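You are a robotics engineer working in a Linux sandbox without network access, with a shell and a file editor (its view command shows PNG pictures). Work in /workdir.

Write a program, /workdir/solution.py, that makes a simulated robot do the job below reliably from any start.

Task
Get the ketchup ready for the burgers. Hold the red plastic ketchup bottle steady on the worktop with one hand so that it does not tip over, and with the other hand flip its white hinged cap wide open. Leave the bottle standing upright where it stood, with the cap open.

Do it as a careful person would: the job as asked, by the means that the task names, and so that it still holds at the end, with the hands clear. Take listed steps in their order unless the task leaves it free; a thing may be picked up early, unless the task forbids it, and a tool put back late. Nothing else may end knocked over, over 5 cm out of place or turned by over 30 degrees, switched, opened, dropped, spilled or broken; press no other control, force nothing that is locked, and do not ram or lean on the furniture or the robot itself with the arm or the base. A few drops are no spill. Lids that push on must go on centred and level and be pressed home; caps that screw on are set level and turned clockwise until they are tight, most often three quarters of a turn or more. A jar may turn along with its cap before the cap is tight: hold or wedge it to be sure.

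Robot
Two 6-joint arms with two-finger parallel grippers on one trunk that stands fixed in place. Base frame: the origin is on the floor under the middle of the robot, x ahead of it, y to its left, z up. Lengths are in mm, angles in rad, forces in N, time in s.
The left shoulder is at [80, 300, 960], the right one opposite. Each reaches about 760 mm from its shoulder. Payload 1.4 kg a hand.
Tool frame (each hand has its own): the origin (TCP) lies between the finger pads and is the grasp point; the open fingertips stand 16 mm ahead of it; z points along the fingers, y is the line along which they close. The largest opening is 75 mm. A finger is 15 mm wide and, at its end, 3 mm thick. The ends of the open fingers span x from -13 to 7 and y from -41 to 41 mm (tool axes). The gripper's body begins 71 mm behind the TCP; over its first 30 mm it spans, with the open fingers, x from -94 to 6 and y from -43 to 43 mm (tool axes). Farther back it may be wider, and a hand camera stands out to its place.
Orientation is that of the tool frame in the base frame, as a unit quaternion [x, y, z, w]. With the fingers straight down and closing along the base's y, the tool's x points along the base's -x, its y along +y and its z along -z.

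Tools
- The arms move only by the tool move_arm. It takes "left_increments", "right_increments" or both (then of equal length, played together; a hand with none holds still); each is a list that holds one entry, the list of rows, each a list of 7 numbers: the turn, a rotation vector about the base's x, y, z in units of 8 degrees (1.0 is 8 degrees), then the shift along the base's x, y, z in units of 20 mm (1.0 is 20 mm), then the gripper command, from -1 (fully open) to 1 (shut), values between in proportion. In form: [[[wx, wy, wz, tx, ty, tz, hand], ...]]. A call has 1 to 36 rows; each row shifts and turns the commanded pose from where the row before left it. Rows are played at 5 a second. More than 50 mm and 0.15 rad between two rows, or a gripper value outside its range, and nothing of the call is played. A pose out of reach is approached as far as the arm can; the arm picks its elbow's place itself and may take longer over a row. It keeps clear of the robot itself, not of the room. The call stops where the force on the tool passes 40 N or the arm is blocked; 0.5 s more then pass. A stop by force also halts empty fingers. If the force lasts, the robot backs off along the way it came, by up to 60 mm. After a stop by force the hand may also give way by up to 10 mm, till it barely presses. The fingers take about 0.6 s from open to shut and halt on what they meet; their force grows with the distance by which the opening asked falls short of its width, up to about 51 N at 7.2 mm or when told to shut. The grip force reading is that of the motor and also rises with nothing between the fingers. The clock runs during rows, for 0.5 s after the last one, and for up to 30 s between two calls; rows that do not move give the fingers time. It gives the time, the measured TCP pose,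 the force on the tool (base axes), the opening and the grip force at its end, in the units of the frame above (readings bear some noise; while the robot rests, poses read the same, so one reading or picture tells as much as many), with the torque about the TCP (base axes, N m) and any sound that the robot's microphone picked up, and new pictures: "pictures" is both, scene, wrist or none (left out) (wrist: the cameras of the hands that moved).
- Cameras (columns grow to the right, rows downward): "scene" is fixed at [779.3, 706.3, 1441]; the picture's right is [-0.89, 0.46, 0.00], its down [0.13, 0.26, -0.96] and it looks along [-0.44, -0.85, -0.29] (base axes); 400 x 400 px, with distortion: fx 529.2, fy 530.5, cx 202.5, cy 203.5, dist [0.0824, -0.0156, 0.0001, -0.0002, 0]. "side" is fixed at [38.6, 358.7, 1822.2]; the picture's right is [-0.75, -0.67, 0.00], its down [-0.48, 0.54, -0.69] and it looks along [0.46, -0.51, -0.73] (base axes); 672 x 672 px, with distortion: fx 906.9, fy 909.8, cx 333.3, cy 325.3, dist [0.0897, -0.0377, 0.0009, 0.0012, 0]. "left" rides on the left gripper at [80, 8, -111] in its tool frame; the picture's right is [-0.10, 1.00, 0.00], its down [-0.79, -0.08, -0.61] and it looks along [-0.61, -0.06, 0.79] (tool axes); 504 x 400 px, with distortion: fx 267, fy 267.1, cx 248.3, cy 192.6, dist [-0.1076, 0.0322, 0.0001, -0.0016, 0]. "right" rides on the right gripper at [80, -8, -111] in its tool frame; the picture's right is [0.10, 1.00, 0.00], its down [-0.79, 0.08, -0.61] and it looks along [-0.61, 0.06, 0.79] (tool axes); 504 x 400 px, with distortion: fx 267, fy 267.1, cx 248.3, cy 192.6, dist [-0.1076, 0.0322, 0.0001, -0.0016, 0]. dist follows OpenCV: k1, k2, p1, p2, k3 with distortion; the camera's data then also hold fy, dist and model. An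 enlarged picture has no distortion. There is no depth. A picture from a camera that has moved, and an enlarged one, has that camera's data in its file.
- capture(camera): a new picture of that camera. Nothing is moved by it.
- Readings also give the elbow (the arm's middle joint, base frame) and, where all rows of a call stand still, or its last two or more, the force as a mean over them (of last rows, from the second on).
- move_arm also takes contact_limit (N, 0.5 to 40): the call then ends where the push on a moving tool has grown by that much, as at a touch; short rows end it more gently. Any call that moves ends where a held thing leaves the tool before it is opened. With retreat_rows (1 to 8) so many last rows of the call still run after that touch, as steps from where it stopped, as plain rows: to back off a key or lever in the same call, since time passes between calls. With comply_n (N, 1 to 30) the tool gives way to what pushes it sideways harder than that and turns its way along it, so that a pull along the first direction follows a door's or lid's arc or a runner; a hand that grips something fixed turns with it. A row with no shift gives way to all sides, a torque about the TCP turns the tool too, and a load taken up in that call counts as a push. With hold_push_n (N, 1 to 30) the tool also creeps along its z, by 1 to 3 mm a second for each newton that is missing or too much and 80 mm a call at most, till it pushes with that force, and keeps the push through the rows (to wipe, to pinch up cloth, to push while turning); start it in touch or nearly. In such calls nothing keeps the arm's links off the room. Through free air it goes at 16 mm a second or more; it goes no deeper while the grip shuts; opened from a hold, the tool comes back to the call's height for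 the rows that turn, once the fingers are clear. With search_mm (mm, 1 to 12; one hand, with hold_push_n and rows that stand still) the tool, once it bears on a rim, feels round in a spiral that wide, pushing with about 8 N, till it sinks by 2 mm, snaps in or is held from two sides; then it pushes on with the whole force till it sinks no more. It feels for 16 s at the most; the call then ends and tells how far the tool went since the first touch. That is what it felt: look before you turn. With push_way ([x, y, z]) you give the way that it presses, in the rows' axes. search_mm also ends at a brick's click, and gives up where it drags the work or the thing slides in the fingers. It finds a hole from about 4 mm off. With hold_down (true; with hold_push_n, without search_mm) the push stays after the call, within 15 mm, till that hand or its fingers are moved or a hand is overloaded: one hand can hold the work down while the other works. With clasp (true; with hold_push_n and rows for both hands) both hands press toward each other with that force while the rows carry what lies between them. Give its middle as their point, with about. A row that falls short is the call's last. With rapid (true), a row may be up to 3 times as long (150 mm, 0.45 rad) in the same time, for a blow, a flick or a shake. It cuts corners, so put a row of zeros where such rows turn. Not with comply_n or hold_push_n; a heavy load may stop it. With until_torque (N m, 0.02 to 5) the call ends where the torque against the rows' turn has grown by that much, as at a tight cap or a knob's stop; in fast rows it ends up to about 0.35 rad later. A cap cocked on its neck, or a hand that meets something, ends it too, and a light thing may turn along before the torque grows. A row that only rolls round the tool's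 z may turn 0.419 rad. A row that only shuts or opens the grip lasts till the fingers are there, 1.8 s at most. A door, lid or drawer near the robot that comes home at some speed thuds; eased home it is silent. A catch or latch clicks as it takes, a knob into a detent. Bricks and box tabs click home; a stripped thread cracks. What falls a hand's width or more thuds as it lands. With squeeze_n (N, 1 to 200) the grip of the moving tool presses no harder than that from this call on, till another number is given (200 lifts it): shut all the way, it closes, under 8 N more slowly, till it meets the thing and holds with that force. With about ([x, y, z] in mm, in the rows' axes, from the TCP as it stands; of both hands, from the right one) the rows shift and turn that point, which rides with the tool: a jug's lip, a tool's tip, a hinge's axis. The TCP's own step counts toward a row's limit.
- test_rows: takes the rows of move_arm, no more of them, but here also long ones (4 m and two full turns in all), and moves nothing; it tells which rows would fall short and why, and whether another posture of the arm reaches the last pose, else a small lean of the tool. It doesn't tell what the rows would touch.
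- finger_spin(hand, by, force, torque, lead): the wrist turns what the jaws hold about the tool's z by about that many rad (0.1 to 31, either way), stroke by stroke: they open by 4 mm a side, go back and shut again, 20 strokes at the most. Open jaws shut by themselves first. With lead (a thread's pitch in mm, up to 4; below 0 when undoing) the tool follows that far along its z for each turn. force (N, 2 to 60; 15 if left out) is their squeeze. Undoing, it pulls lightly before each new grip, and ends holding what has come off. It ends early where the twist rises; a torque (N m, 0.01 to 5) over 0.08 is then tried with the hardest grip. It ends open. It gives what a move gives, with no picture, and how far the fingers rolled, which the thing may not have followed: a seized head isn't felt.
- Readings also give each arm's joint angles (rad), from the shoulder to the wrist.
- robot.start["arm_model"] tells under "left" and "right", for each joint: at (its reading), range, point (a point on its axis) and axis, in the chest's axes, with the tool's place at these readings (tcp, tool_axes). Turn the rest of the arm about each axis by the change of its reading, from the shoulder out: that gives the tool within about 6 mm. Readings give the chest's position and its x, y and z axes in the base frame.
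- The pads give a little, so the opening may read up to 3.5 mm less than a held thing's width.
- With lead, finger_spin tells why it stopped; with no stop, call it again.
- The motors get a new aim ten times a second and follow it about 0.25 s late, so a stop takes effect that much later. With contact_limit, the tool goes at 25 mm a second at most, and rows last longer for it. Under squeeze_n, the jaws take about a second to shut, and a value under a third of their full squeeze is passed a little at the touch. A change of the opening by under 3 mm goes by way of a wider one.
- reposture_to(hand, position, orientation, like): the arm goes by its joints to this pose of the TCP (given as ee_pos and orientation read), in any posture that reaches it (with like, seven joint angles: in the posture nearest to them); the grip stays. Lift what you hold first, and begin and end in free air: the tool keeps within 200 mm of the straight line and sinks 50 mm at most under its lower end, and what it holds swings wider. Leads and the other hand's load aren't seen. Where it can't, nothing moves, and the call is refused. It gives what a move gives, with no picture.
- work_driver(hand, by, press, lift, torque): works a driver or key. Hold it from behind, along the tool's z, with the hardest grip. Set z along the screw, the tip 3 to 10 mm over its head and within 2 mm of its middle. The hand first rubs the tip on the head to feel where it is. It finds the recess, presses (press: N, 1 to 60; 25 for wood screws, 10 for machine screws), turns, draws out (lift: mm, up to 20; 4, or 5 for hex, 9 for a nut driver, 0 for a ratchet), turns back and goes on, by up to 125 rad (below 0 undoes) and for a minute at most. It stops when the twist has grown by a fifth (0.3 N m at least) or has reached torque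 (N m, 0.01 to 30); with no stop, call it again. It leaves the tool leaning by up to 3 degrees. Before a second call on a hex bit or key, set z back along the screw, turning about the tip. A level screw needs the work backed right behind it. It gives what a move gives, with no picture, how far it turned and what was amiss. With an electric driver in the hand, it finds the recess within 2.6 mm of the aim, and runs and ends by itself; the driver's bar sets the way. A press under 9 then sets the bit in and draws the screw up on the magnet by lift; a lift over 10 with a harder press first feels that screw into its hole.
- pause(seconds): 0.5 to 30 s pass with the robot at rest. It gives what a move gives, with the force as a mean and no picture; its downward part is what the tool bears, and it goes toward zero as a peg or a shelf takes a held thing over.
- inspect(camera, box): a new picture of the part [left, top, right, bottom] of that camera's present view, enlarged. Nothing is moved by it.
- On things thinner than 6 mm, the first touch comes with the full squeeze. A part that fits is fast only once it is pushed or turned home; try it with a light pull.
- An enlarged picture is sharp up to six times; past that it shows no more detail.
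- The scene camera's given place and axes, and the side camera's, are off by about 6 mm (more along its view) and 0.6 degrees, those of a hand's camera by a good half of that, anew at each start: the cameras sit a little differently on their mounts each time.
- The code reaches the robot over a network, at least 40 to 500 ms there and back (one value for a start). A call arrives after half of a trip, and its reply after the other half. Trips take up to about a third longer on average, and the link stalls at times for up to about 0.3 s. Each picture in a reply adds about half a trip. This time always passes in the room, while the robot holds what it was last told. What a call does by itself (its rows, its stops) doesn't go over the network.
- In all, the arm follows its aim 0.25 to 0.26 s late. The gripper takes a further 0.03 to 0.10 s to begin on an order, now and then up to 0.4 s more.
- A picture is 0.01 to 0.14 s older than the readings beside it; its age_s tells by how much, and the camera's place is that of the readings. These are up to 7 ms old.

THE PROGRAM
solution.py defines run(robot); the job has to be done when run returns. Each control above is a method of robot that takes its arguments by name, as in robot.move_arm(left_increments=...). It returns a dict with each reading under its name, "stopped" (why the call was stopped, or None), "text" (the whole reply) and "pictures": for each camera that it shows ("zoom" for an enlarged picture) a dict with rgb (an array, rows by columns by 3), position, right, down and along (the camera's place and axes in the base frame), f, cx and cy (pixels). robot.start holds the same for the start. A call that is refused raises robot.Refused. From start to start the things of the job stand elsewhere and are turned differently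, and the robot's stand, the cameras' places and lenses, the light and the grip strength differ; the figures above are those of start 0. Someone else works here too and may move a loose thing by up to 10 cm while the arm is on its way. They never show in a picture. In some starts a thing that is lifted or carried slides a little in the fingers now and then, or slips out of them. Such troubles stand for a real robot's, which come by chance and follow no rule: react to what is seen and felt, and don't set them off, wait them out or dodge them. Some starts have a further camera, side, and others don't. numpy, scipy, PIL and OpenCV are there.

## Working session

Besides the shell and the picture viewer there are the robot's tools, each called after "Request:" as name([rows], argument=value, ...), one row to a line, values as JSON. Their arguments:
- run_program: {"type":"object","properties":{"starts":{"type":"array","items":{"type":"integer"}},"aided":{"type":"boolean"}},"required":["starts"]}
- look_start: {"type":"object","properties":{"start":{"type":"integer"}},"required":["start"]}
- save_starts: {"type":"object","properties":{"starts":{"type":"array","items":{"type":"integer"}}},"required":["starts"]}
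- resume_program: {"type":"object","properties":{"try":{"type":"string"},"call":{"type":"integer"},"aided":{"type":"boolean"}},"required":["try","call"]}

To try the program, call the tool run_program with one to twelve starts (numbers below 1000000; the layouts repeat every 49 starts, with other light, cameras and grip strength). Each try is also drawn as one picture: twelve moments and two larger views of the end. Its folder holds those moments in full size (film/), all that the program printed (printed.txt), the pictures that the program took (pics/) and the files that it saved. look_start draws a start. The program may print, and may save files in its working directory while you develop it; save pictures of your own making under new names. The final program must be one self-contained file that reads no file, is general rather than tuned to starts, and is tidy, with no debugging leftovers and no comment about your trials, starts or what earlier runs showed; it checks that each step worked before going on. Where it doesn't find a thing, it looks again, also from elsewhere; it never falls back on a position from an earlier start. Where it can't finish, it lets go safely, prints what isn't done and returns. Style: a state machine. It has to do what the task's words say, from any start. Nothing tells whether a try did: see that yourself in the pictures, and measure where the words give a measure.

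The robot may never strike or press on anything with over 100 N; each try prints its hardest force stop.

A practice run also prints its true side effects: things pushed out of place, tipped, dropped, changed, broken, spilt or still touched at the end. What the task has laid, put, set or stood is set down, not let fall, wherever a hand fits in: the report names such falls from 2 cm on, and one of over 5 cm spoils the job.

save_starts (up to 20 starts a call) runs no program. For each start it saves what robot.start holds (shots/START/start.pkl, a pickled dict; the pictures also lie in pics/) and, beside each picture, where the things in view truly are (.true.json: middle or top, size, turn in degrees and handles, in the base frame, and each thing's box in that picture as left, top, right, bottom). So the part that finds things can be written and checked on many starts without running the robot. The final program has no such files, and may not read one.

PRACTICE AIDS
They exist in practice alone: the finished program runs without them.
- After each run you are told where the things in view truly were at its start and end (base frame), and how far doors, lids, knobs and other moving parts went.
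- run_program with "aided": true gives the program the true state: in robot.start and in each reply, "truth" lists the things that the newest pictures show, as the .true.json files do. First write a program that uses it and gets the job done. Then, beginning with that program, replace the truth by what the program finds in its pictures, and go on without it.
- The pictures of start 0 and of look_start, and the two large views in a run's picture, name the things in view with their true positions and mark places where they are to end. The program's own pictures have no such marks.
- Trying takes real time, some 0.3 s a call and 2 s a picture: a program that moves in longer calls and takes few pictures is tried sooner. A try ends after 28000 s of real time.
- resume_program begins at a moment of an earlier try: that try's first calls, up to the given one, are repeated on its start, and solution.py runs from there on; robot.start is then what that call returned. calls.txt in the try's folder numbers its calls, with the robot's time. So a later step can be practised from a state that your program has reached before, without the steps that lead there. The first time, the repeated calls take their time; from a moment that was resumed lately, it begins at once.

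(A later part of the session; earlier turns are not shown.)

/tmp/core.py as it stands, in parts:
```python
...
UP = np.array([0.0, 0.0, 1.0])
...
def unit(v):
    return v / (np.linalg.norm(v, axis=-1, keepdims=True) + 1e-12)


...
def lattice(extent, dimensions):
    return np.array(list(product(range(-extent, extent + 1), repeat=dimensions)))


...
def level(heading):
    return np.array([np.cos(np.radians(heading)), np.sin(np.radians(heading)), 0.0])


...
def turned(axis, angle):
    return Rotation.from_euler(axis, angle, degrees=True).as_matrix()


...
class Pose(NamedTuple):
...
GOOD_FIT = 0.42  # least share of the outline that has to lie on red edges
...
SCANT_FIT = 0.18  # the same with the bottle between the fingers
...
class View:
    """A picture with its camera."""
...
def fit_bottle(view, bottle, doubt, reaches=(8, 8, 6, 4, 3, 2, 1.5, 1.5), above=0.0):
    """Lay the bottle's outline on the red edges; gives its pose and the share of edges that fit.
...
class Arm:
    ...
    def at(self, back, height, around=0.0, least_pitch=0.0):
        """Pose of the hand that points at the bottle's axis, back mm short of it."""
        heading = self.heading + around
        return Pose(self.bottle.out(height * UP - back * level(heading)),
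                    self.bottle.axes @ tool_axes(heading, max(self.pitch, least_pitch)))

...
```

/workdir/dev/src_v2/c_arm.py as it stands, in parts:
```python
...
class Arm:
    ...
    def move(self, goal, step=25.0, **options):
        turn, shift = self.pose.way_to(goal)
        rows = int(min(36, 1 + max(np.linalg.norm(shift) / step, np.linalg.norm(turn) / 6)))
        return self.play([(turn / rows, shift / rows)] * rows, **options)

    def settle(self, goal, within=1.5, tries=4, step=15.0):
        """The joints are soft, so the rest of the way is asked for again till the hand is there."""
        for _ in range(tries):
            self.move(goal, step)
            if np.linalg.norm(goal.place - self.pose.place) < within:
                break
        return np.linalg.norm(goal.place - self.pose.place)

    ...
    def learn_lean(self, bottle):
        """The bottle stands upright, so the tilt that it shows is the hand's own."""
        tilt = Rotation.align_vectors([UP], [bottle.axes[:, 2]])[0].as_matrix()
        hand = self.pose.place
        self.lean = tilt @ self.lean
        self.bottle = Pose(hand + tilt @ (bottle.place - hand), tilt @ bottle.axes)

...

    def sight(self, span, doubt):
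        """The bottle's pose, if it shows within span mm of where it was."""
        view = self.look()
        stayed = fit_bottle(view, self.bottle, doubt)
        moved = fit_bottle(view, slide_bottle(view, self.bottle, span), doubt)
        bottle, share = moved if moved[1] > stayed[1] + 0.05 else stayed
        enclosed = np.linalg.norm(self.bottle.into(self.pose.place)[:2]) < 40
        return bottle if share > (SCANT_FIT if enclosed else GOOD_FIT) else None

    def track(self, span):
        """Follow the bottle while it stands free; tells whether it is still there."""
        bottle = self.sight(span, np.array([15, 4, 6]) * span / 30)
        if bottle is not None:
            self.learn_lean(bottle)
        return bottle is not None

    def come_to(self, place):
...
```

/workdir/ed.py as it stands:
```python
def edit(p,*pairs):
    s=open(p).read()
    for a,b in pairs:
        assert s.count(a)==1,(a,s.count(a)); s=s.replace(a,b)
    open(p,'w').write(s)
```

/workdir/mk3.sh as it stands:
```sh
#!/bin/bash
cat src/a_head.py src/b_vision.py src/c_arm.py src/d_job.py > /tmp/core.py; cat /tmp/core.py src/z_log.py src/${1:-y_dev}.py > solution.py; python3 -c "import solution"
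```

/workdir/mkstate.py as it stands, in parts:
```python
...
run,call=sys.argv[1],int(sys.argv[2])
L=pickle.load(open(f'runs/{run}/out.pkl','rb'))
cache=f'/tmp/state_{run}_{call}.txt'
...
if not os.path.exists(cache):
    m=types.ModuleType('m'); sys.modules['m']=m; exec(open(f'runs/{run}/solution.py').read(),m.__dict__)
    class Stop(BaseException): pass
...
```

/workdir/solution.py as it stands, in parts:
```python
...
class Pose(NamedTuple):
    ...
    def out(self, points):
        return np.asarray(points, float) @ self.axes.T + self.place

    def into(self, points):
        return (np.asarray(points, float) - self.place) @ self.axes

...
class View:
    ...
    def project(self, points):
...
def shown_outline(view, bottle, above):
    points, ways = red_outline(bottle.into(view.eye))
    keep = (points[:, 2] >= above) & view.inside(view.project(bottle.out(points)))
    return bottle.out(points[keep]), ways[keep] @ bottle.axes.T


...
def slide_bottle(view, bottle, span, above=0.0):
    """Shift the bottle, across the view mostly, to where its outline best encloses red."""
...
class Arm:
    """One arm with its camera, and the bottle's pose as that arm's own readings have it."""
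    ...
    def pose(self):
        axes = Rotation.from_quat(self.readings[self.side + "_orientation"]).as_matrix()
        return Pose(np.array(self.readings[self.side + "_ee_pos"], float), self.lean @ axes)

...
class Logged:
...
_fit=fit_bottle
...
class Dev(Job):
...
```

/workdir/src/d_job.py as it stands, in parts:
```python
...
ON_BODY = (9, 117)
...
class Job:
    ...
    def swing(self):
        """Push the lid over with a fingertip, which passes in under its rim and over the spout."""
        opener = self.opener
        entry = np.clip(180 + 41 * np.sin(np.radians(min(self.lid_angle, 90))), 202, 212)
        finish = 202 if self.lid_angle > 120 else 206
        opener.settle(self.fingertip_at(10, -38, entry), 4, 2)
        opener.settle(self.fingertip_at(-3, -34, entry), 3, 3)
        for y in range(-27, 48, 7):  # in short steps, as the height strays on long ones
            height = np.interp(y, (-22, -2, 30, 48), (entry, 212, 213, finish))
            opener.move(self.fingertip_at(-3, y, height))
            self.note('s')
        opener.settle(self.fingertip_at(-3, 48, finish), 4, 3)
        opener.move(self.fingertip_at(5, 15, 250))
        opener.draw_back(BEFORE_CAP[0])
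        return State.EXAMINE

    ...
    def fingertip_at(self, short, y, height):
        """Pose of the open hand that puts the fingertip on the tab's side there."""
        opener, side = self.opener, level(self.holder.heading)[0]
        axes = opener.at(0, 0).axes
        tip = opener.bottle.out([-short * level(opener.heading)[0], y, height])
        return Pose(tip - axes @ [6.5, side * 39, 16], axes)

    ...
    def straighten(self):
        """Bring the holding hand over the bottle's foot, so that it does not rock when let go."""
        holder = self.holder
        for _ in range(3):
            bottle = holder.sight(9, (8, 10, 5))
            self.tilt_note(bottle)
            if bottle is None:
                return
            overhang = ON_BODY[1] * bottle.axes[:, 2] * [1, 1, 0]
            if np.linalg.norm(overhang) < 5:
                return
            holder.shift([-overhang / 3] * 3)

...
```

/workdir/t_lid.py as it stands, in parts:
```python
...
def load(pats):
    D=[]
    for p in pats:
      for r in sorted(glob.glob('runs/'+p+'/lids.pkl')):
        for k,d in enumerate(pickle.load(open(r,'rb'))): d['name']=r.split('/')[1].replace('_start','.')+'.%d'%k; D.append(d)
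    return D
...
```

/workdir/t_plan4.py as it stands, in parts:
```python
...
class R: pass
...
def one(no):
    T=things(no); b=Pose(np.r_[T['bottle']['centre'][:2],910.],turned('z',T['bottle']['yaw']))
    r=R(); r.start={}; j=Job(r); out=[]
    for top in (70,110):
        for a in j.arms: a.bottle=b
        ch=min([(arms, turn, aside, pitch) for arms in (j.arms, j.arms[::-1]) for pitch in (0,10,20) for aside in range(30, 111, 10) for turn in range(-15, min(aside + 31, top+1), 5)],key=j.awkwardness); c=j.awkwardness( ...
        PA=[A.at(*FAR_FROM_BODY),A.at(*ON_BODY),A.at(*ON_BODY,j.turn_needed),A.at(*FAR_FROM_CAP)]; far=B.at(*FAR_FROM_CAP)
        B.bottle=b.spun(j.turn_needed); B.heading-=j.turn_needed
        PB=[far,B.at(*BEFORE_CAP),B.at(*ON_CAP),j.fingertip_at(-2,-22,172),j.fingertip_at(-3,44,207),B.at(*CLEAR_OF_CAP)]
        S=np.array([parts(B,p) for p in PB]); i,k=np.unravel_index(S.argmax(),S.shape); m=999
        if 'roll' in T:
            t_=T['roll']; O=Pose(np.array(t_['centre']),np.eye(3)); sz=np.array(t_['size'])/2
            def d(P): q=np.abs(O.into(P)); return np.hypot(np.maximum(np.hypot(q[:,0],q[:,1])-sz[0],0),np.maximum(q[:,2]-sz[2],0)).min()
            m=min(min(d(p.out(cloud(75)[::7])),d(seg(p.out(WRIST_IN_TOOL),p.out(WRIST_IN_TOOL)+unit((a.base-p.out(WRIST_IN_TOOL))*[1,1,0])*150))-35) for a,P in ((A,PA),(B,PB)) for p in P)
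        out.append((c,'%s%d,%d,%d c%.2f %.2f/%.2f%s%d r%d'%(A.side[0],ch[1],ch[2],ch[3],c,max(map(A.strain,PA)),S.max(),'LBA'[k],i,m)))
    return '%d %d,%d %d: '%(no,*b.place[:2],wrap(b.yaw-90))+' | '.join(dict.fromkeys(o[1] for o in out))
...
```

Request:
run_program(starts=[4031,4178,4227,4171,4173,5000,5001,5010,5022,5027,5030,5045])

```text
start 4031: the program ran to its end; ended at 126 s after 106 calls; force stops 0; side effects: none; picture: runs/069_start4031/film.png
truly, at the start (base frame, mm): tomato ketchup bottle middle [586.0, -27.0, 1008.0], turned 14.0 degrees; tomato ketchup bottle flip lid middle [586.0, -27.0, 1110.0], turned to -0.0 degrees (shut 0.0, open 150.0); kitchen roll middle [578.0, -417.0, 1025.0], turned -60.0 degrees; dish brush middle [550.0, -625.0, 930.0], turned -78.0 degrees; bun top middle [831.0, 282.0, 931.0]; serving platter middle [832.0, 225.0, 920.0], turned -90.0 degrees
truly, at the end (base frame, mm): tomato ketchup bottle middle [564.0, -27.0, 1010.0]; tomato ketchup bottle flip lid middle [554.0, 11.0, 1113.0], turned to 150.0 degrees (shut 0.0, open 150.0); kitchen roll middle [578.0, -417.0, 1025.0], turned -60.0 degrees
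truly, parts that move: tomato ketchup bottle flip lid turns from 0 (shut) to 150 (open) degrees: -0 at the start, -0 to 150 on the way, 150 at the end
right 70 110 0: 100 100 84 91 83 57 turn 65/70 ;
LID -1/0 fit 85 [-12,-6,120] 21N  H10 [2,1,180];  [1,4,240];
LID -1/12 fit 94 [-13,-7,121] 20N  up [-3,31,242];
LID -1/45 fit 93 [-10,-4,120] 18N -10 15 9 12 12 11 11 12 13 13 14 tip [-3,48,215] [-9,-3,120]
LID -1/147 fit 78 [-8,-1,120] 17N  turn -62/-65 ;/ None 6; 82 away [-20,2,0] ;
LID -1/150 fit 84 [-93,2,184] 0N Done: the bottle stands in place, its cap about 150 degrees open.

start 4178: the program ran to its end; ended at 160 s after 129 calls; force stops 0; side effects: none; picture: runs/069_start4178/film.png
truly, at the start (base frame, mm): tomato ketchup bottle middle [586.0, -27.0, 1008.0], turned 14.0 degrees; tomato ketchup bottle flip lid middle [586.0, -27.0, 1110.0], turned to -0.0 degrees (shut 0.0, open 150.0); kitchen roll middle [578.0, -417.0, 1025.0], turned -60.0 degrees; bun top middle [831.0, 282.0, 931.0]; serving platter middle [832.0, 225.0, 920.0], turned -90.0 degrees
truly, at the end (base frame, mm): tomato ketchup bottle middle [584.0, -24.0, 1010.0]; tomato ketchup bottle flip lid middle [575.0, 14.0, 1113.0], turned to 150.0 degrees (shut 0.0, open 150.0); kitchen roll middle [578.0, -417.0, 1025.0], turned -60.0 degrees
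truly, parts that move: tomato ketchup bottle flip lid turns from 0 (shut) to 150 (open) degrees: -0 at the start, -0 to 150 on the way, 150 at the end
right 70 110 0: 98 94 81 89 78 45 turn 63/70 ;
LID -1/0 fit 82 [-13,-7,119] 21N  H10 [3,0,178];  [-1,3,209];
LID -1/39 fit 69 [-1,10,116] 17N -9 13 16 7 7 12 10 13 13 11 10 tip [-2,49,204] [-2,10,115]
LID -1/0 fit 67 [-5,8,115] 17N  up [-6,35,272];
LID -1/48 fit 63 [-7,3,115] 19N -9 20 6 11 13 13 12 12 12 15 17 tip [-4,49,218] [-9,2,115]
LID -1/147 fit 73 [-9,2,115] 19N  turn -65/-63 ;/ [3,-2] 40;/ [2,-2] 38;/ [2,-1] 42; 68 away [1,4,-1] ;
LID -1/147 fit 90 [-94,1,183] 0N Done: the bottle stands in place, its cap about 147 degrees open.

start 4227: the program ran to its end; ended at 132 s after 108 calls; force stops 0; side effects: none; picture: runs/069_start4227/film.png
truly, at the start (base frame, mm): tomato ketchup bottle middle [586.0, -27.0, 1008.0], turned 14.0 degrees; tomato ketchup bottle flip lid middle [586.0, -27.0, 1110.0], turned to -0.0 degrees (shut 0.0, open 150.0); kitchen roll middle [578.0, -417.0, 1025.0], turned -60.0 degrees; bun top middle [831.0, 282.0, 931.0]; serving platter middle [832.0, 225.0, 920.0], turned -90.0 degrees
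truly, at the end (base frame, mm): tomato ketchup bottle middle [570.0, -24.0, 1010.0]; tomato ketchup bottle flip lid middle [561.0, 14.0, 1113.0], turned to 150.0 degrees (shut 0.0, open 150.0); kitchen roll middle [578.0, -417.0, 1025.0], turned -60.0 degrees
truly, parts that move: tomato ketchup bottle flip lid turns from 0 (shut) to 150 (open) degrees: -0 at the start, -0 to 150 on the way, 150 at the end
right 70 110 0: 98 100 81 92 78 56 turn 64/70 ;
LID -1/3 fit 89 [-12,-6,119] 20N  H10 [3,0,180];  [7,0,235];
LID -1/18 fit 82 [-11,-4,118] 16N  up [-4,28,238];
LID -1/33 fit 72 [-10,-2,119] 16N 5 2 11 9 9 10 13 12 15 9 8 tip [-3,48,211] [-9,-4,119]
LID -1/153 fit 67 [-9,-3,120] 16N  turn -62/-64 ;/ [1,-1] 28; 86 away [-14,4,0] ;
LID -1/150 fit 93 [-88,1,186] 0N Done: the bottle stands in place, its cap about 150 degrees open.

start 4171: the program ran to its end; ended at 101 s after 94 calls; force stops 0; side effects: none; picture: runs/069_start4171/film.png
truly, at the start (base frame, mm): tomato ketchup bottle middle [516.0, 191.0, 1008.0], turned 144.0 degrees; tomato ketchup bottle flip lid middle [516.0, 191.0, 1110.0], turned to -0.0 degrees (shut 0.0, open 150.0); kitchen roll middle [478.0, -367.0, 1025.0], turned -60.0 degrees; dish brush middle [450.0, -575.0, 930.0], turned -78.0 degrees; serving platter middle [732.0, 275.0, 920.0], turned -90.0 degrees; bun top middle [731.0, 332.0, 931.0]; bun top middle [731.0, 219.0, 931.0]
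truly, at the end (base frame, mm): tomato ketchup bottle middle [508.0, 190.0, 1010.0]; tomato ketchup bottle flip lid middle [483.0, 160.0, 1113.0], turned to 150.0 degrees (shut 0.0, open 150.0); kitchen roll middle [478.0, -367.0, 1025.0], turned -60.0 degrees
truly, parts that move: tomato ketchup bottle flip lid turns from 0 (shut) to 150 (open) degrees: -0 at the start, -0 to 150 on the way, 150 at the end
left -40 -110 0: 65 99 90 88 61 51 turn -38/-40 ;
LID -1/0 fit 96 [10,-1,117] 21N  H5 [-3,0,178];  [-4,4,193];
LID -1/48 fit 79 [10,2,116] 17N -11 14 7 14 18 10 11 10 12 11 8 tip [3,48,211] [9,4,117]
LID -1/153 fit 76 [9,6,117] 17N  turn 36/38 ;/ [0,-1] 41; 70 away [-6,-3,0] ;
LID -1/150 fit 82 [94,-1,184] 0N Done: the bottle stands in place, its cap about 150 degrees open.

start 4173: the program ran to its end; ended at 84 s after 89 calls; force stops 0; side effects: none; picture: runs/069_start4173/film.png
truly, at the start (base frame, mm): tomato ketchup bottle middle [527.0, 145.0, 1008.0], turned 120.0 degrees; tomato ketchup bottle flip lid middle [527.0, 145.0, 1110.0], turned to -0.0 degrees (shut 0.0, open 150.0); kitchen roll middle [478.0, -367.0, 1025.0], turned -60.0 degrees; serving platter middle [732.0, 275.0, 920.0], turned -90.0 degrees; bun top middle [731.0, 332.0, 931.0]; bun top middle [731.0, 219.0, 931.0]
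truly, at the end (base frame, mm): tomato ketchup bottle middle [525.0, 147.0, 1010.0]; tomato ketchup bottle flip lid middle [490.0, 129.0, 1113.0], turned to 150.0 degrees (shut 0.0, open 150.0); kitchen roll middle [478.0, -367.0, 1025.0], turned -60.0 degrees
truly, parts that move: tomato ketchup bottle flip lid turns from 0 (shut) to 150 (open) degrees: -0 at the start, -0 to 150 on the way, 150 at the end
left -15 -110 0: 100 94 95 89 77 49 turn -12/-15 ;
LID -1/0 fit 95 [10,-2,116] 21N  H10 [-3,0,179];  [1,6,210];
LID -1/48 fit 89 [8,2,115] 17N -5 17 8 15 11 15 11 12 12 11 12 tip [3,49,215] [8,2,115]
LID -1/150 fit 93 [8,1,115] 18N  turn 12/12 ;/ [0,0] 47; 82 away [0,-1,0] ;
LID -1/147 fit 89 [90,-3,184] 0N Done: the bottle stands in place, its cap about 147 degrees open.

start 5000: the program ran to its end; ended at 145 s after 153 calls; force stops 1, the hardest at 40 N; side effects: none; picture: runs/069_start5000/film.png
truly, at the start (base frame, mm): tomato ketchup bottle middle [491.0, 28.0, 1008.0], turned -16.0 degrees; tomato ketchup bottle flip lid middle [491.0, 28.0, 1110.0], turned to -0.0 degrees (shut 0.0, open 150.0); kitchen roll middle [478.0, -417.0, 1025.0], turned -60.0 degrees; dish brush middle [450.0, -625.0, 930.0], turned -78.0 degrees; bun top middle [731.0, 282.0, 931.0]; serving platter middle [732.0, 225.0, 920.0], turned -90.0 degrees; tongs middle [668.0, 566.0, 925.0], turned 92.0 degrees; bun top middle [731.0, 169.0, 931.0]
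truly, at the end (base frame, mm): tomato ketchup bottle middle [488.0, 32.0, 1010.0]; tomato ketchup bottle flip lid middle [498.0, 70.0, 1113.0], turned to 150.0 degrees (shut 0.0, open 150.0); kitchen roll middle [478.0, -417.0, 1025.0], turned -60.0 degrees
truly, parts that move: tomato ketchup bottle flip lid turns from 0 (shut) to 150 (open) degrees: -0 at the start, -0 to 150 on the way, 150 at the end
left -55 60 0: 98 89 93 91 69 51 turn -57/-55 ;
LID -1/3 fit 58 [-7,-7,117] 20N  H20 [2,0,179]; F!   [-36,-10,215];
LID -1/0 fit 71 [-6,-5,115] 18N  up [29,16,229];
LID -1/0 fit 67 [-7,-2,115] 18N  H20 [9,-3,179];  [5,-4,238];
LID -1/0 fit 72 [-7,-4,115] 18N  up [29,16,225];
LID -1/0 fit 63 [-7,-2,115] 17N  H20 [12,-7,181];  [13,0,238];
LID -1/36 fit 80 [-10,2,116] 17N 3 6 7 10 11 13 13 11 13 11 16 tip [0,54,220] [-10,3,117]
LID -1/150 fit 86 [-12,-1,117] 17N  turn 56/57 ;/ [2,1] 49;/ [2,0] 54; 72 away [1,3,-1] ;
LID -1/150 fit 81 [-93,-3,180] 0N Done: the bottle stands in place, its cap about 150 degrees open.

start 5001: the program ran to its end; ended at 204 s after 190 calls; force stops 1, the hardest at 56 N; side effects: none; picture: runs/069_start5001/film.png
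truly, at the start (base frame, mm): tomato ketchup bottle middle [463.0, -44.0, 1008.0], turned -18.0 degrees; tomato ketchup bottle flip lid middle [463.0, -44.0, 1110.0], turned to -0.0 degrees (shut 0.0, open 150.0); kitchen roll middle [478.0, -417.0, 1025.0], turned -60.0 degrees; dish brush middle [450.0, -625.0, 930.0], turned -78.0 degrees; bun top middle [731.0, 282.0, 931.0]; serving platter middle [732.0, 225.0, 920.0], turned -90.0 degrees; tongs middle [668.0, 566.0, 925.0], turned 92.0 degrees; bun top middle [731.0, 169.0, 931.0]
truly, at the end (base frame, mm): tomato ketchup bottle middle [458.0, -25.0, 1010.0]; tomato ketchup bottle flip lid middle [466.0, 14.0, 1113.0], turned to 149.9 degrees (shut 0.0, open 150.0); kitchen roll middle [478.0, -417.0, 1025.0], turned -60.0 degrees
truly, parts that move: tomato ketchup bottle flip lid turns from 0 (shut) to 150 (open) degrees: -0 at the start, -0 to 150 on the way, 149.9 at the end
left -60 60 20: 95 94 84 90 61 56 turn -62/-60 ;
LID -1/3 fit 62 [-6,-9,115] 21N  H20 [3,0,178]; F!   [-34,-11,209];
LID -1/0 fit 32 [-6,-2,117] 20N  up [27,16,215];
LID -1/0 fit 28 [-6,-2,117] 20N  H20 [10,-3,175];  [-1,-1,231];
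LID -1/51 fit 34 [-11,-2,116] 16N 13 11 11 13 12 12 12 12 13 15 20 tip [3,52,192] [-10,-2,117]
LID -1/141 fit 34 [-10,-1,117] 16N 10 12 11 11 14 12 12 13 14 16 21 tip [1,53,185] [-9,-1,116]
LID -1/141 fit 37 [-10,-1,116] 17N 12 13 11 10 12 12 11 13 15 18 22 tip [6,54,184] [-10,-1,116]
LID -1/141 fit 40 [-10,-1,116] 17N  turn 62/62 ;/ [0,-4] 31;/ [0,-4] 50;/ [0,-3] 52; 75 away [17,20,0] ; 63 36/ [1,-1] 41; 74 away [0,19,-1] ;
LID -1/150 fit 94 [-93,-3,184] 0N Done: the bottle stands in place, its cap about 150 degrees open.

start 5010: the program ran to its end; ended at 92 s after 89 calls; force stops 1, the hardest at 40 N; side effects: none; picture: runs/069_start5010/film.png
truly, at the start (base frame, mm): tomato ketchup bottle middle [588.0, -122.0, 1008.0], turned -164.0 degrees; tomato ketchup bottle flip lid middle [588.0, -122.0, 1110.0], turned to -0.0 degrees (shut 0.0, open 150.0); kitchen roll middle [478.0, -467.0, 1025.0], turned -60.0 degrees; dish brush middle [450.0, -675.0, 930.0], turned -78.0 degrees; serving platter middle [732.0, 175.0, 920.0], turned -90.0 degrees
truly, at the end (base frame, mm): tomato ketchup bottle middle [589.0, -132.0, 1010.0]; tomato ketchup bottle flip lid middle [597.0, -170.0, 1113.0], turned to 150.0 degrees (shut 0.0, open 150.0); kitchen roll middle [478.0, -467.0, 1025.0], turned -60.0 degrees
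truly, parts that move: tomato ketchup bottle flip lid turns from 0 (shut) to 150 (open) degrees: -0 at the start, -0 to 150 on the way, 150 at the end
right 60 -30 0: 95 89 89 87 85 53 turn 62/60 ;
LID -1/3 fit 57 [7,-7,115] 20N  H15 [-2,-2,180]; F!   [12,-2,215];
LID -1/57 fit 75 [11,1,116] 16N 9 13 13 11 12 11 12 13 13 12 16 tip [0,51,220] [10,1,116]
LID -1/150 fit 86 [9,2,116] 16N  turn -63/-62 ;/ [2,1] 46; 80 away [4,-10,-2] ;
LID -1/150 fit 80 [96,-1,178] 0N Done: the bottle stands in place, its cap about 150 degrees open.

start 5022: the program ran to its end; ended at 85 s after 90 calls; force stops 1, the hardest at 40 N; side effects: none; picture: runs/069_start5022/film.png
truly, at the start (base frame, mm): tomato ketchup bottle middle [597.0, 168.0, 1008.0], turned -114.0 degrees; tomato ketchup bottle flip lid middle [597.0, 168.0, 1110.0], turned to -0.0 degrees (shut 0.0, open 150.0); kitchen roll middle [528.0, -367.0, 1025.0], turned -60.0 degrees; dish brush middle [500.0, -575.0, 930.0], turned -78.0 degrees
truly, at the end (base frame, mm): tomato ketchup bottle middle [596.0, 166.0, 1010.0]; tomato ketchup bottle flip lid middle [632.0, 151.0, 1113.0], turned to 150.0 degrees (shut 0.0, open 150.0); kitchen roll middle [528.0, -367.0, 1025.0], turned -60.0 degrees
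truly, parts that move: tomato ketchup bottle flip lid turns from 0 (shut) to 150 (open) degrees: -0 at the start, -0 to 150 on the way, 150 at the end
right 10 -30 10: 81 97 82 80 73 55 turn 9/10 ;
LID -1/0 fit 61 [8,-2,117] 20N  H20 [-2,-2,181]; F!   [-4,-5,200];
LID -1/66 fit 78 [8,-4,116] 16N 12 12 10 13 11 11 12 13 12 12 11 tip [1,51,215] [9,-3,115]
LID -1/147 fit 76 [9,-1,115] 16N  turn -8/-9 ;/ [0,-1] 55; 70 away [2,4,-1] ;
LID -1/150 fit 71 [84,5,180] 0N Done: the bottle stands in place, its cap about 150 degrees open.

start 5027: the program ran to its end; ended at 125 s after 102 calls; force stops 0; side effects: none; picture: runs/069_start5027/film.png
truly, at the start (base frame, mm): tomato ketchup bottle middle [472.0, -105.0, 1008.0], turned 159.0 degrees; tomato ketchup bottle flip lid middle [472.0, -105.0, 1110.0], turned to -0.0 degrees (shut 0.0, open 150.0); kitchen roll middle [478.0, -467.0, 1025.0], turned -60.0 degrees; tongs middle [668.0, 516.0, 925.0], turned 92.0 degrees; dish brush middle [450.0, -675.0, 930.0], turned -78.0 degrees; bun top middle [731.0, 232.0, 931.0]; serving platter middle [732.0, 175.0, 920.0], turned -90.0 degrees
truly, at the end (base frame, mm): tomato ketchup bottle middle [476.0, -113.0, 1010.0]; tomato ketchup bottle flip lid middle [459.0, -148.0, 1113.0], turned to 150.0 degrees (shut 0.0, open 150.0); kitchen roll middle [478.0, -467.0, 1025.0], turned -60.0 degrees
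truly, parts that move: tomato ketchup bottle flip lid turns from 0 (shut) to 150 (open) degrees: -0 at the start, -0 to 150 on the way, 150 at the end
right 70 -40 0: 98 92 99 86 57 47 turn 72/70 ;
LID -1/3 fit 72 [6,-8,117] 20N  H20 [-2,-2,179];  [2,-3,243];
LID -1/15 fit 70 [6,-10,118] 20N  up [-38,3,233];
LID -1/63 fit 84 [9,1,116] 17N 13 10 12 12 13 11 11 13 14 12 11 tip [2,49,213] [10,2,116]
LID -1/150 fit 98 [10,2,116] 17N  turn -73/-72 ;/ [1,-1] 39; 73 away [4,-6,4] ;
LID -1/147 fit 90 [93,-4,186] 0N Done: the bottle stands in place, its cap about 147 degrees open.

start 5030: the program ran to its end; ended at 121 s after 128 calls; force stops 1, the hardest at 40 N; side effects: none; picture: runs/069_start5030/film.png
truly, at the start (base frame, mm): tomato ketchup bottle middle [573.0, 62.0, 1008.0], turned 85.0 degrees; tomato ketchup bottle flip lid middle [573.0, 62.0, 1110.0], turned to -0.0 degrees (shut 0.0, open 150.0); kitchen roll middle [528.0, -417.0, 1025.0], turned -60.0 degrees; dish brush middle [500.0, -625.0, 930.0], turned -78.0 degrees
truly, at the end (base frame, mm): tomato ketchup bottle middle [575.0, 60.0, 1010.0]; tomato ketchup bottle flip lid middle [536.0, 59.0, 1113.0], turned to 150.0 degrees (shut 0.0, open 150.0); kitchen roll middle [528.0, -417.0, 1025.0], turned -60.0 degrees
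truly, parts that move: tomato ketchup bottle flip lid turns from 0 (shut) to 150 (open) degrees: -0 at the start, -0 to 150 on the way, 150 at the end
right 10 100 10: 93 96 91 82 74 49 turn 7/10 ;
LID -1/0 fit 89 [-9,-3,118] 21N  H20 [4,1,179];  [12,-1,219];
LID -1/0 fit 83 [-9,-5,118] 21N  up [4,27,235];
LID -1/0 fit 89 [-9,-1,118] 21N  H20 [10,2,178]; F!   [9,-1,218];
LID -1/30 fit 86 [-9,-2,119] 21N  up [4,28,232];
LID -1/36 fit 88 [-9,-2,119] 20N -8 6 14 13 10 10 8 11 13 10 10 tip [-4,49,212] [-9,-2,118]
LID -1/147 fit 82 [-9,-2,118] 19N / [0,0] 53; 68 away [1,9,2] ;
LID -1/150 fit 86 [-85,-4,189] 0N Done: the bottle stands in place, its cap about 150 degrees open.

start 5045: the program ran to its end; ended at 88 s after 92 calls; force stops 1, the hardest at 40 N; side effects: none; picture: runs/069_start5045/film.png
truly, at the start (base frame, mm): tomato ketchup bottle middle [627.0, -54.0, 1008.0], turned -126.0 degrees; tomato ketchup bottle flip lid middle [627.0, -54.0, 1110.0], turned to -0.0 degrees (shut 0.0, open 150.0); kitchen roll middle [528.0, -417.0, 1025.0], turned -60.0 degrees; dish brush middle [500.0, -625.0, 930.0], turned -78.0 degrees
truly, at the end (base frame, mm): tomato ketchup bottle middle [627.0, -63.0, 1010.0]; tomato ketchup bottle flip lid middle [657.0, -89.0, 1113.0], turned to 150.0 degrees (shut 0.0, open 150.0); kitchen roll middle [528.0, -417.0, 1025.0], turned -60.0 degrees
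truly, parts that move: tomato ketchup bottle flip lid turns from 0 (shut) to 150 (open) degrees: -0 at the start, -0 to 150 on the way, 150 at the end
right 35 -30 0: 84 86 91 88 67 52 turn 36/35 ;
LID -1/3 fit 69 [7,-3,117] 20N  H15 [-1,-3,180]; F!   [-2,-9,179];
LID -1/108 fit 94 [6,-2,116] 17N 9 13 11 11 11 13 11 12 14 11 13 tip [1,50,216] [6,-2,116]
LID -1/150 fit 94 [10,-1,116] 17N  turn -35/-36 ;/ [0,1] 52; 83 away [2,-5,-1] ;
LID -1/150 fit 84 [91,0,179] 0N Done: the bottle stands in place, its cap about 150 degrees open.
```

```bash
cd /workdir && cat lidshow.py | head -30; python3 lidshow.py 300 6 069.5001.0 069.5001.1 069.5001.3 069.5001.4 069.5001.6 069.5001.7; python3 t_lag.py 069_start5001 right 96 118 | cut -c1-14 | tr '\n' ' '; python3 trace.py 069_start5001 right 96 108
```

```text
import sys,glob,pickle; sys.path.insert(0,'/tmp')
from core import *
ims=[]; w=int(sys.argv[1]); n=int(sys.argv[2])
for name in sys.argv[3:]:
    r,s,k=name.split('.'); d=pickle.load(open(f'runs/{r}_start{s}/lids.pkl','rb'))[int(k)]
    v=View(d['view']); b=Pose(*d['bottle']); e=measure_lid(v,b,range(151)); im=(255*(v.rgb[...,::-1]/255)**.7).astype(np.uint8).copy(); sc=v.scale(b.out(HINGE))
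    for a,c in ((e,(255,0,0)),):
        for p in v.project(b.out(lid_outline(b.into(v.eye),a)[::2,0])): cv2.circle(im,tuple(int(x) for x in p),1,c,-1)
    for p in v.project(shown_outline(v,b,SHOULDER)[0]): cv2.circle(im,tuple(int(x) for x in p),1,(0,255,255),-1)
    c=v.project(b.out([0,5,190.])); h=int(62*sc); im=cv2.getRectSubPix(im,(2*h,2*h),tuple(map(float,c)))
    im=cv2.resize(im[::-1,::-1].copy(),(w,w),interpolation=cv2.INTER_AREA)
    cv2.putText(im,'%s a%d e%d'%(name,d['angle'],e),(3,14),0,0.45,(0,0,255),1); ims.append(im)
while len(ims)%n: ims.append(ims[0]*0)
cv2.imwrite('pics/a.png',np.vstack([np.hstack(ims[i:i+n]) for i in range(0,len(ims),n)]))
96 1 q3 53 dq  97 2 q3 51 dq  98 2 q3 54 dq  99 1 q3 52 dq  100 3 q3 50 dq 101 4 q3 56 dq 102 4 q3 86 dq 105 3 q3 83 dq 106 1 q3 82 dq 107 1 q3 81 dq 108 1 q3 79 dq 109 1 q3 77 dq 110 1 q3 74 dq 111 1 q3 73 dq 112 1 q3 69 dq 113 1 q3 68 dq 114 1 q3 65 dq 115 1 q3 62 dq 116 1 q3 57 dq 117 1 q3 56 dq 118 1 q3 56 dq 96 r 1 [0,1,0] [8,0,-8] -> [546,-66,1130] [71,20,2] w75 F [-9,0,-2] 
97 r 2 [-1,2,-1] [5,-1,-15] -> [554,-64,1134] [70,19,1] w75 F [-6,0,3] 
98 r 2 [-2,3,-1] [-3,-3,-18] -> [559,-72,1104] [69,23,3] w75 F [1,0,2] 
99 r 1 [1,0,2] [-7,5,11] -> [556,-72,1101] [70,24,4] w75 F [-1,0,1] 
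100 r 3 [2,-2,1] [-36,-5,59] -> [515,-75,1140] [73,24,7] w75 F [4,2,1] 
101 r 4 [0,0,0] [-19,-52,0] -> [494,-125,1144] [74,24,7] w75 F [6,0,4] 
102 r 4 [1,-4,-1] [-45,14,-24] -> [446,-112,1122] [72,21,4] w75 F [6,-1,4] 
105 r 3 [0,0,-1] [21,28,-1] -> [462,-84,1122] [71,22,3] w75 F [-7,-3,-4] 
106 r 1 [0,0,0] [6,1,0] -> [468,-83,1122] [71,22,3] w75 F [-7,-1,-6] 
107 r 1 [0,0,0] [2,12,-1] -> [471,-72,1123] [70,21,3] w75 F [-6,-1,-3] 
108 r 1 [0,0,0] [6,1,-2] -> [478,-70,1120] [71,22,3] w75 F [-6,0,-3] 
```

View /workdir/pics/a.png

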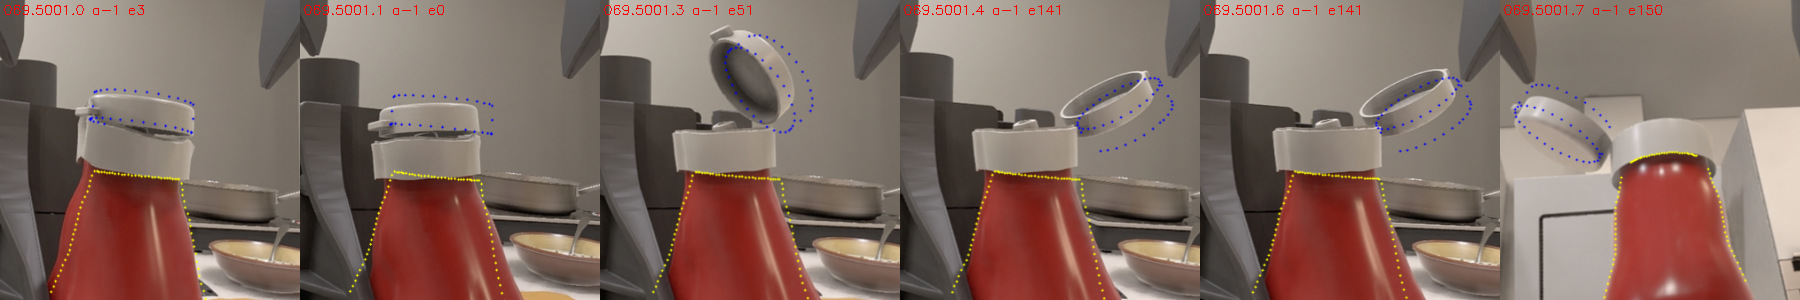

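```bash
cd /workdir && cat > t_s3.py <<'E'
import sys,pickle,types,io,contextlib,numpy as np,cv2
run=sys.argv[1]
L=pickle.load(open(f'runs/{run}/out.pkl','rb'))
m=types.ModuleType('m'); sys.modules['m']=m; exec(open(f'runs/{run}/solution.py').read(),m.__dict__)
class Fake:
    start=L[0][2]; i=0
    class Refused(Exception): pass
    def __getattr__(s,n):
        def f(**kw): s.i+=1; assert L[s.i][0]==n; return L[s.i][2]
        return f
ims=[]; _s=m.Arm.sight; _l=m.Arm.look
def look(s): s.v=_l(s); return s.v
def sight(s,span,doubt):
    r=_s(s,span,doubt); v=s.v
    if np.linalg.norm(s.bottle.into(s.pose.place)[:2])<40:
        a=m._fit(v,s.bottle,doubt); b=m._fit(v,m.slide_bottle(v,s.bottle,span),doubt)
        im=(255*(v.rgb[...,::-1]/255)**.6).astype(np.uint8).copy()
        for B,c in ((s.bottle,(0,255,255)),(a[0],(255,0,0))):
            for p in v.project(m.shown_outline(v,B,0)[0]): cv2.circle(im,tuple(int(x) for x in p),1,c,-1)
        im=im[::-1,::-1].copy(); cv2.putText(im,'%.2f %.2f'%(a[1],b[1]),(3,14),0,.5,(0,0,255),1); ims.append(im)
    return r
m.Arm.sight=sight; m.Arm.look=look
j=m.Dev(m.Logged(Fake())); j.data=[]
with contextlib.redirect_stdout(io.StringIO()): j.run()
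cv2.imwrite('pics/a.png',np.hstack(ims[:3]))
E
python3 t_s3.py 069_start4031
```

```text
(no output)
```

View /workdir/pics/a.png

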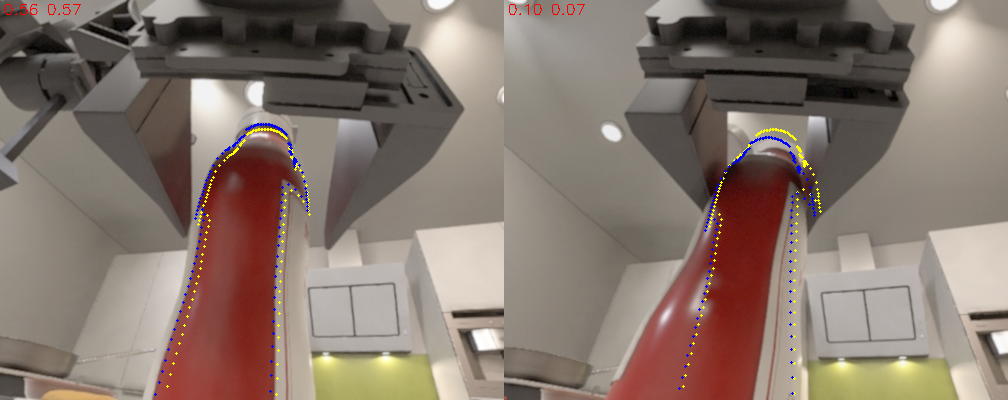

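```bash
cd /workdir && cat > mkheld.py <<'E'
import sys,pickle,types,io,contextlib,numpy as np,glob,inspect
from multiprocessing import Pool
def one(run):
    L=pickle.load(open(f'{run}/out.pkl','rb'))
    m=types.ModuleType('m'); sys.modules['m']=m; exec(open(f'{run}/solution.py').read(),m.__dict__)
    class Fake:
        start=L[0][2]; i=0
        class Refused(Exception): pass
        def __getattr__(s,n):
            def f(**kw): s.i+=1; assert L[s.i][0]==n; return L[s.i][2]
            return f
    out=[]; _l=m.Arm.look
    def look(s): s.v=_l(s); return s.v
    def tn(s,b):
        v=s.holder.v; T=s.robot.T; z=None
        if T:
            x=-np.array(T['lid']['axis']); top=np.array(T['lid']['pivot'])-20*m.unit(np.cross(m.UP,x)); z=m.unit(top-T['bottle']['centre'])
        out.append(dict(name=run[5:],view=dict(rgb=v.rgb,position=v.eye,right=v.axes[0],down=v.axes[1],along=v.axes[2],f=v.focal[0],fy=v.focal[1],cx=v.centre[0],cy=v.centre[1],dist=v.dist),bottle=tuple(s.holder.bottle),hand=tuple(s.holder.pose),goal=tuple(s.holder.at(*m.ON_BODY)),z=z))
    m.Arm.look=look; m.Dev.tilt_note=tn
    j=m.Dev(m.Logged(Fake())); j.data=[]
    with contextlib.redirect_stdout(io.StringIO()):
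        try: j.run()
        except Exception as e: print(run,e,file=sys.stderr)
    return out
with Pool() as p: D=sum(p.map(one,sorted(glob.glob('runs/05[145]*')+glob.glob('runs/06[79]*'))),[])
pickle.dump(D,open('/tmp/held.pkl','wb')); print(len(D))
E
nproc; time OMP_NUM_THREADS=1 python3 mkheld.py
cat > t_held.py <<'E'
import sys,pickle; sys.path.insert(0,'/tmp')
from core import *
I=lambda v:str([int(round(float(x))) for x in v]).replace(' ','')
E0=[];E1=[];S=[]
for d in pickle.load(open('/tmp/held.pkl','rb')):
    v=View(d['view']); b=Pose(*d['bottle']); R=b.axes; doubt=(8,10,5)
    st=fit_bottle(v,b,doubt); mv=fit_bottle(v,slide_bottle(v,b,9),doubt); old=mv if mv[1]>st[1]+.05 else st
    grip=b.out(117*UP)+d['hand'][0]-d['goal'][0]
    new=max((fit_bottle(v,Pose(grip-117*A[:,2],A),doubt) for A in R@turned('xy',8*lattice(1,2))),key=lambda f:f[1])
    t=lambda z:np.degrees(z@R)[:2]; S.append((old[1],new[1]))
    if d['z'] is not None: E0.append(t(old[0].axes[:,2])-t(d['z'])); E1.append(t(new[0].axes[:,2])-t(d['z']))
    if np.abs(t(old[0].axes[:,2])-t(new[0].axes[:,2])).max()>2 or new[1]<.35: print(d['name'],d['z'] is not None and I(t(d['z'])),I(t(old[0].axes[:,2])),'%.2f'%old[1],I(t(new[0].axes[:,2])),'%.2f'%new[1])
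print(np.sqrt(np.mean(np.square(E0),0)),np.sqrt(np.mean(np.square(E1),0)),np.mean(S,0))
E
time python3 t_held.py
```

```text
2
98
051_start2001 [-1,-2] [1,-1] 0.43 [-12,-5] 0.46
051_start2002 [2,-2] [4,0] 0.52 [-3,-2] 0.57
051_start2005 [0,4] [-1,0] 0.25 [1,7] 0.43
051_start2011 [3,1] [1,0] 0.42 [4,1] 0.49
051_start2014 [18,1] [-2,1] 0.18 [11,-2] 0.23
051_start2014 [3,0] [2,-1] 0.45 [4,0] 0.42
051_start2014 [3,-1] [5,-2] 0.42 [2,-4] 0.48
051_start2017 [-1,1] [-1,0] 0.55 [1,-1] 0.51
051_start2018 [2,-3] [-1,-2] 0.26 [1,-2] 0.28
054_start3055 [-1,-1] [0,0] 0.46 [3,0] 0.54
054_start3058 [3,-5] [7,-4] 0.52 [0,-5] 0.55
054_start3058 [1,-5] [0,-4] 0.43 [-2,-4] 0.54
054_start3058 [-1,-3] [3,-2] 0.44 [-3,-3] 0.55
054_start3058 [1,-2] [0,0] 0.47 [-2,-1] 0.61
054_start3059 [-1,-1] [-4,0] 0.30 [2,1] 0.56
054_start3085 [0,-1] [1,2] 0.46 [-3,0] 0.61
055_start4023 False [-1,-1] 0.52 [3,-2] 0.56
055_start4024 False [0,-1] 0.51 [-3,0] 0.53
055_start4025 False [0,0] 0.47 [-3,0] 0.51
055_start4040 False [1,-2] 0.44 [5,0] 0.51
055_start4049 False [3,0] 0.48 [-1,-1] 0.54
067_start4031 [0,1] [-1,1] 0.41 [6,0] 0.56
067_start4031 [-2,2] [2,0] 0.55 [5,2] 0.58
067_start4031 [2,-2] [1,-3] 0.37 [4,-1] 0.43
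067_start4031 [3,-2] [1,-3] 0.38 [4,-2] 0.38
067_start4031 [2,0] [0,-1] 0.43 [4,1] 0.49
067_start4073 [0,0] [0,0] 0.44 [-3,1] 0.47
067_start4075 [1,-1] [3,-2] 0.49 [0,-1] 0.57
067_start4075 [0,-2] [2,-2] 0.46 [-1,-1] 0.54
067_start4124 [1,0] [3,0] 0.46 [0,1] 0.48
069_start4031 False [2,1] 0.10 [11,-5] 0.39
069_start4171 False [0,-1] 0.43 [-2,1] 0.53
069_start4178 False [3,-2] 0.43 [0,-2] 0.44
069_start4227 False [1,-1] 0.27 [6,-1] 0.41
069_start5001 False [0,-4] 0.42 [1,-7] 0.45
069_start5001 False [1,-1] 0.42 [4,-3] 0.53
069_start5045 False [0,1] 0.52 [-3,-1] 0.54
[3.45173844 1.39522081] [3.15735106 1.43709871] [0.47162906 0.50901215]
real	2m8.590s
user	4m1.815s
sys	0m3.155s

real	0m20.026s
user	0m20.011s
sys	0m0.171s
```

```bash
cd /workdir && sed -i 's/key=lambda f:f\[1\])/key=lambda f:f[1]-0.6*np.linalg.norm(f[0].axes[:2,2]))/' t_held.py && python3 t_held.py
```

```text
051_start2002 [2,-2] [4,0] 0.52 [-3,-2] 0.57
051_start2004 [2,-2] [3,-2] 0.55 [0,-1] 0.53
051_start2004 [1,-1] [3,-1] 0.54 [-1,0] 0.54
051_start2005 [0,4] [-1,0] 0.25 [1,7] 0.43
051_start2011 [3,1] [1,0] 0.42 [4,1] 0.49
051_start2014 [18,1] [-2,1] 0.18 [11,-2] 0.23
051_start2014 [3,-1] [5,-2] 0.42 [0,-1] 0.45
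051_start2018 [2,-3] [-1,-2] 0.26 [1,-2] 0.28
054_start3055 [-1,-1] [0,0] 0.46 [3,0] 0.54
054_start3058 [3,-5] [7,-4] 0.52 [0,-5] 0.55
054_start3058 [1,-5] [0,-4] 0.43 [-2,-4] 0.54
054_start3058 [-1,-3] [3,-2] 0.44 [-3,-3] 0.55
054_start3058 [1,-2] [0,0] 0.47 [-2,-1] 0.61
054_start3059 [-1,-1] [-4,0] 0.30 [2,1] 0.56
054_start3085 [0,-1] [1,2] 0.46 [-3,0] 0.61
055_start4023 False [-1,-1] 0.52 [3,-2] 0.56
055_start4024 False [0,-1] 0.51 [-3,0] 0.53
055_start4025 False [0,0] 0.47 [-3,0] 0.51
055_start4040 False [3,-2] 0.43 [1,0] 0.43
055_start4040 False [1,-2] 0.44 [5,0] 0.51
055_start4049 False [3,0] 0.48 [-1,-1] 0.54
067_start4031 [-6,0] [-2,-3] 0.50 [1,-1] 0.52
067_start4031 [0,1] [-1,1] 0.41 [6,0] 0.56
067_start4031 [-2,2] [2,0] 0.55 [5,2] 0.58
067_start4031 [2,-2] [1,-3] 0.37 [4,-1] 0.43
067_start4031 [3,-2] [1,-3] 0.38 [4,-2] 0.38
067_start4075 [1,-1] [3,-2] 0.49 [0,-1] 0.57
067_start4075 [0,-2] [2,-2] 0.46 [-1,-1] 0.54
067_start4124 [1,0] [3,0] 0.46 [0,1] 0.48
069_start4031 False [2,1] 0.10 [11,-5] 0.39
069_start4171 False [0,-1] 0.43 [-2,1] 0.53
069_start4178 False [3,-2] 0.43 [0,-2] 0.44
069_start4227 False [1,-1] 0.27 [6,-1] 0.41
069_start5001 False [1,-1] 0.42 [4,-3] 0.53
069_start5045 False [0,1] 0.52 [-3,-1] 0.54
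[3.45173844 1.39522081] [2.91422989 1.34307446] [0.47162906 0.50717292]
```

```bash
cd /workdir && python3 - <<'E'
from ed import edit
edit('src/c_arm.py',
('''    def track(self, span):
''','''    def sight_held(self, back, height):
        """The pose of the bottle held at that place; it may have swung about the fingers."""
        view, grip = self.look(), self.pose.place + back * self.bottle.axes @ level(self.heading)
        fits = [fit_bottle(view, Pose(grip - height * axes[:, 2], axes), (8, 10, 5))
                for axes in self.bottle.axes @ turned("xy", 8 * lattice(1, 2))]
        bottle, share = max(fits, key=lambda fit: fit[1] - 0.6 * np.hypot(*fit[0].axes[:2, 2]))
        return bottle if share > SCANT_FIT else None

    def track(self, span):
'''),
('''    def sight(self, span, doubt):
        """The bottle's pose, if it shows within span mm of where it was."""
        view = self.look()
        stayed = fit_bottle(view, self.bottle, doubt)
        moved = fit_bottle(view, slide_bottle(view, self.bottle, span), doubt)
        bottle, share = moved if moved[1] > stayed[1] + 0.05 else stayed
        enclosed = np.linalg.norm(self.bottle.into(self.pose.place)[:2]) < 40
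        return bottle if share > (SCANT_FIT if enclosed else GOOD_FIT) else None

''',''),
('''        """Follow the bottle while it stands free; tells whether it is still there."""
        bottle = self.sight(span, np.array([15, 4, 6]) * span / 30)
        if bottle is not None:
            self.learn_lean(bottle)
        return bottle is not None
''','''        """Follow the free bottle; tells whether it shows within span mm of where it was."""
        view, doubt = self.look(), np.array([15, 4, 6]) * span / 30
        stayed = fit_bottle(view, self.bottle, doubt)
        moved = fit_bottle(view, slide_bottle(view, self.bottle, span), doubt)
        bottle, share = moved if moved[1] > stayed[1] + 0.05 else stayed
        enclosed = np.linalg.norm(self.bottle.into(self.pose.place)[:2]) < 40
        if share < (SCANT_FIT if enclosed else GOOD_FIT):
            return False
        self.learn_lean(bottle)
        return True
'''))
edit('src/d_job.py',
("holder.sight(9, (8, 10, 5))","holder.sight_held(*ON_BODY)"),
("""        opener.settle(self.fingertip_at(10, -38, entry), 4, 2)
        opener.settle(self.fingertip_at(-3, -34, entry), 3, 3)
        for y in range(-27, 48, 7):  # in short steps, as the height strays on long ones
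            height = np.interp(y, (-22, -2, 30, 48), (entry, 212, 213, finish))
""","""        opener.settle(self.fingertip_at(10, -36, entry + 2), 5, 2)
        opener.move(self.fingertip_at(-3, -35, entry + 2))
        opener.settle(self.fingertip_at(-3, -28, entry), 3, 4)
        for y in range(-22, 48, 7):  # in short steps, as the height strays on long ones
            height = np.interp(y, (-15, -2, 30, 48), (entry, 212, 213, finish))
"""),
("finish), 4, 3)","finish), 4, 2)"),
)
E
./mk3.sh y_dev; python3 -c "print([(n,n%49) for n in (4178,4276,5001,5048,5051,5053,5057,5061,5075,5078,5083,5092)])"
```

```text
[(4178, 13), (4276, 13), (5001, 3), (5048, 1), (5051, 4), (5053, 6), (5057, 10), (5061, 14), (5075, 28), (5078, 31), (5083, 36), (5092, 45)]
```

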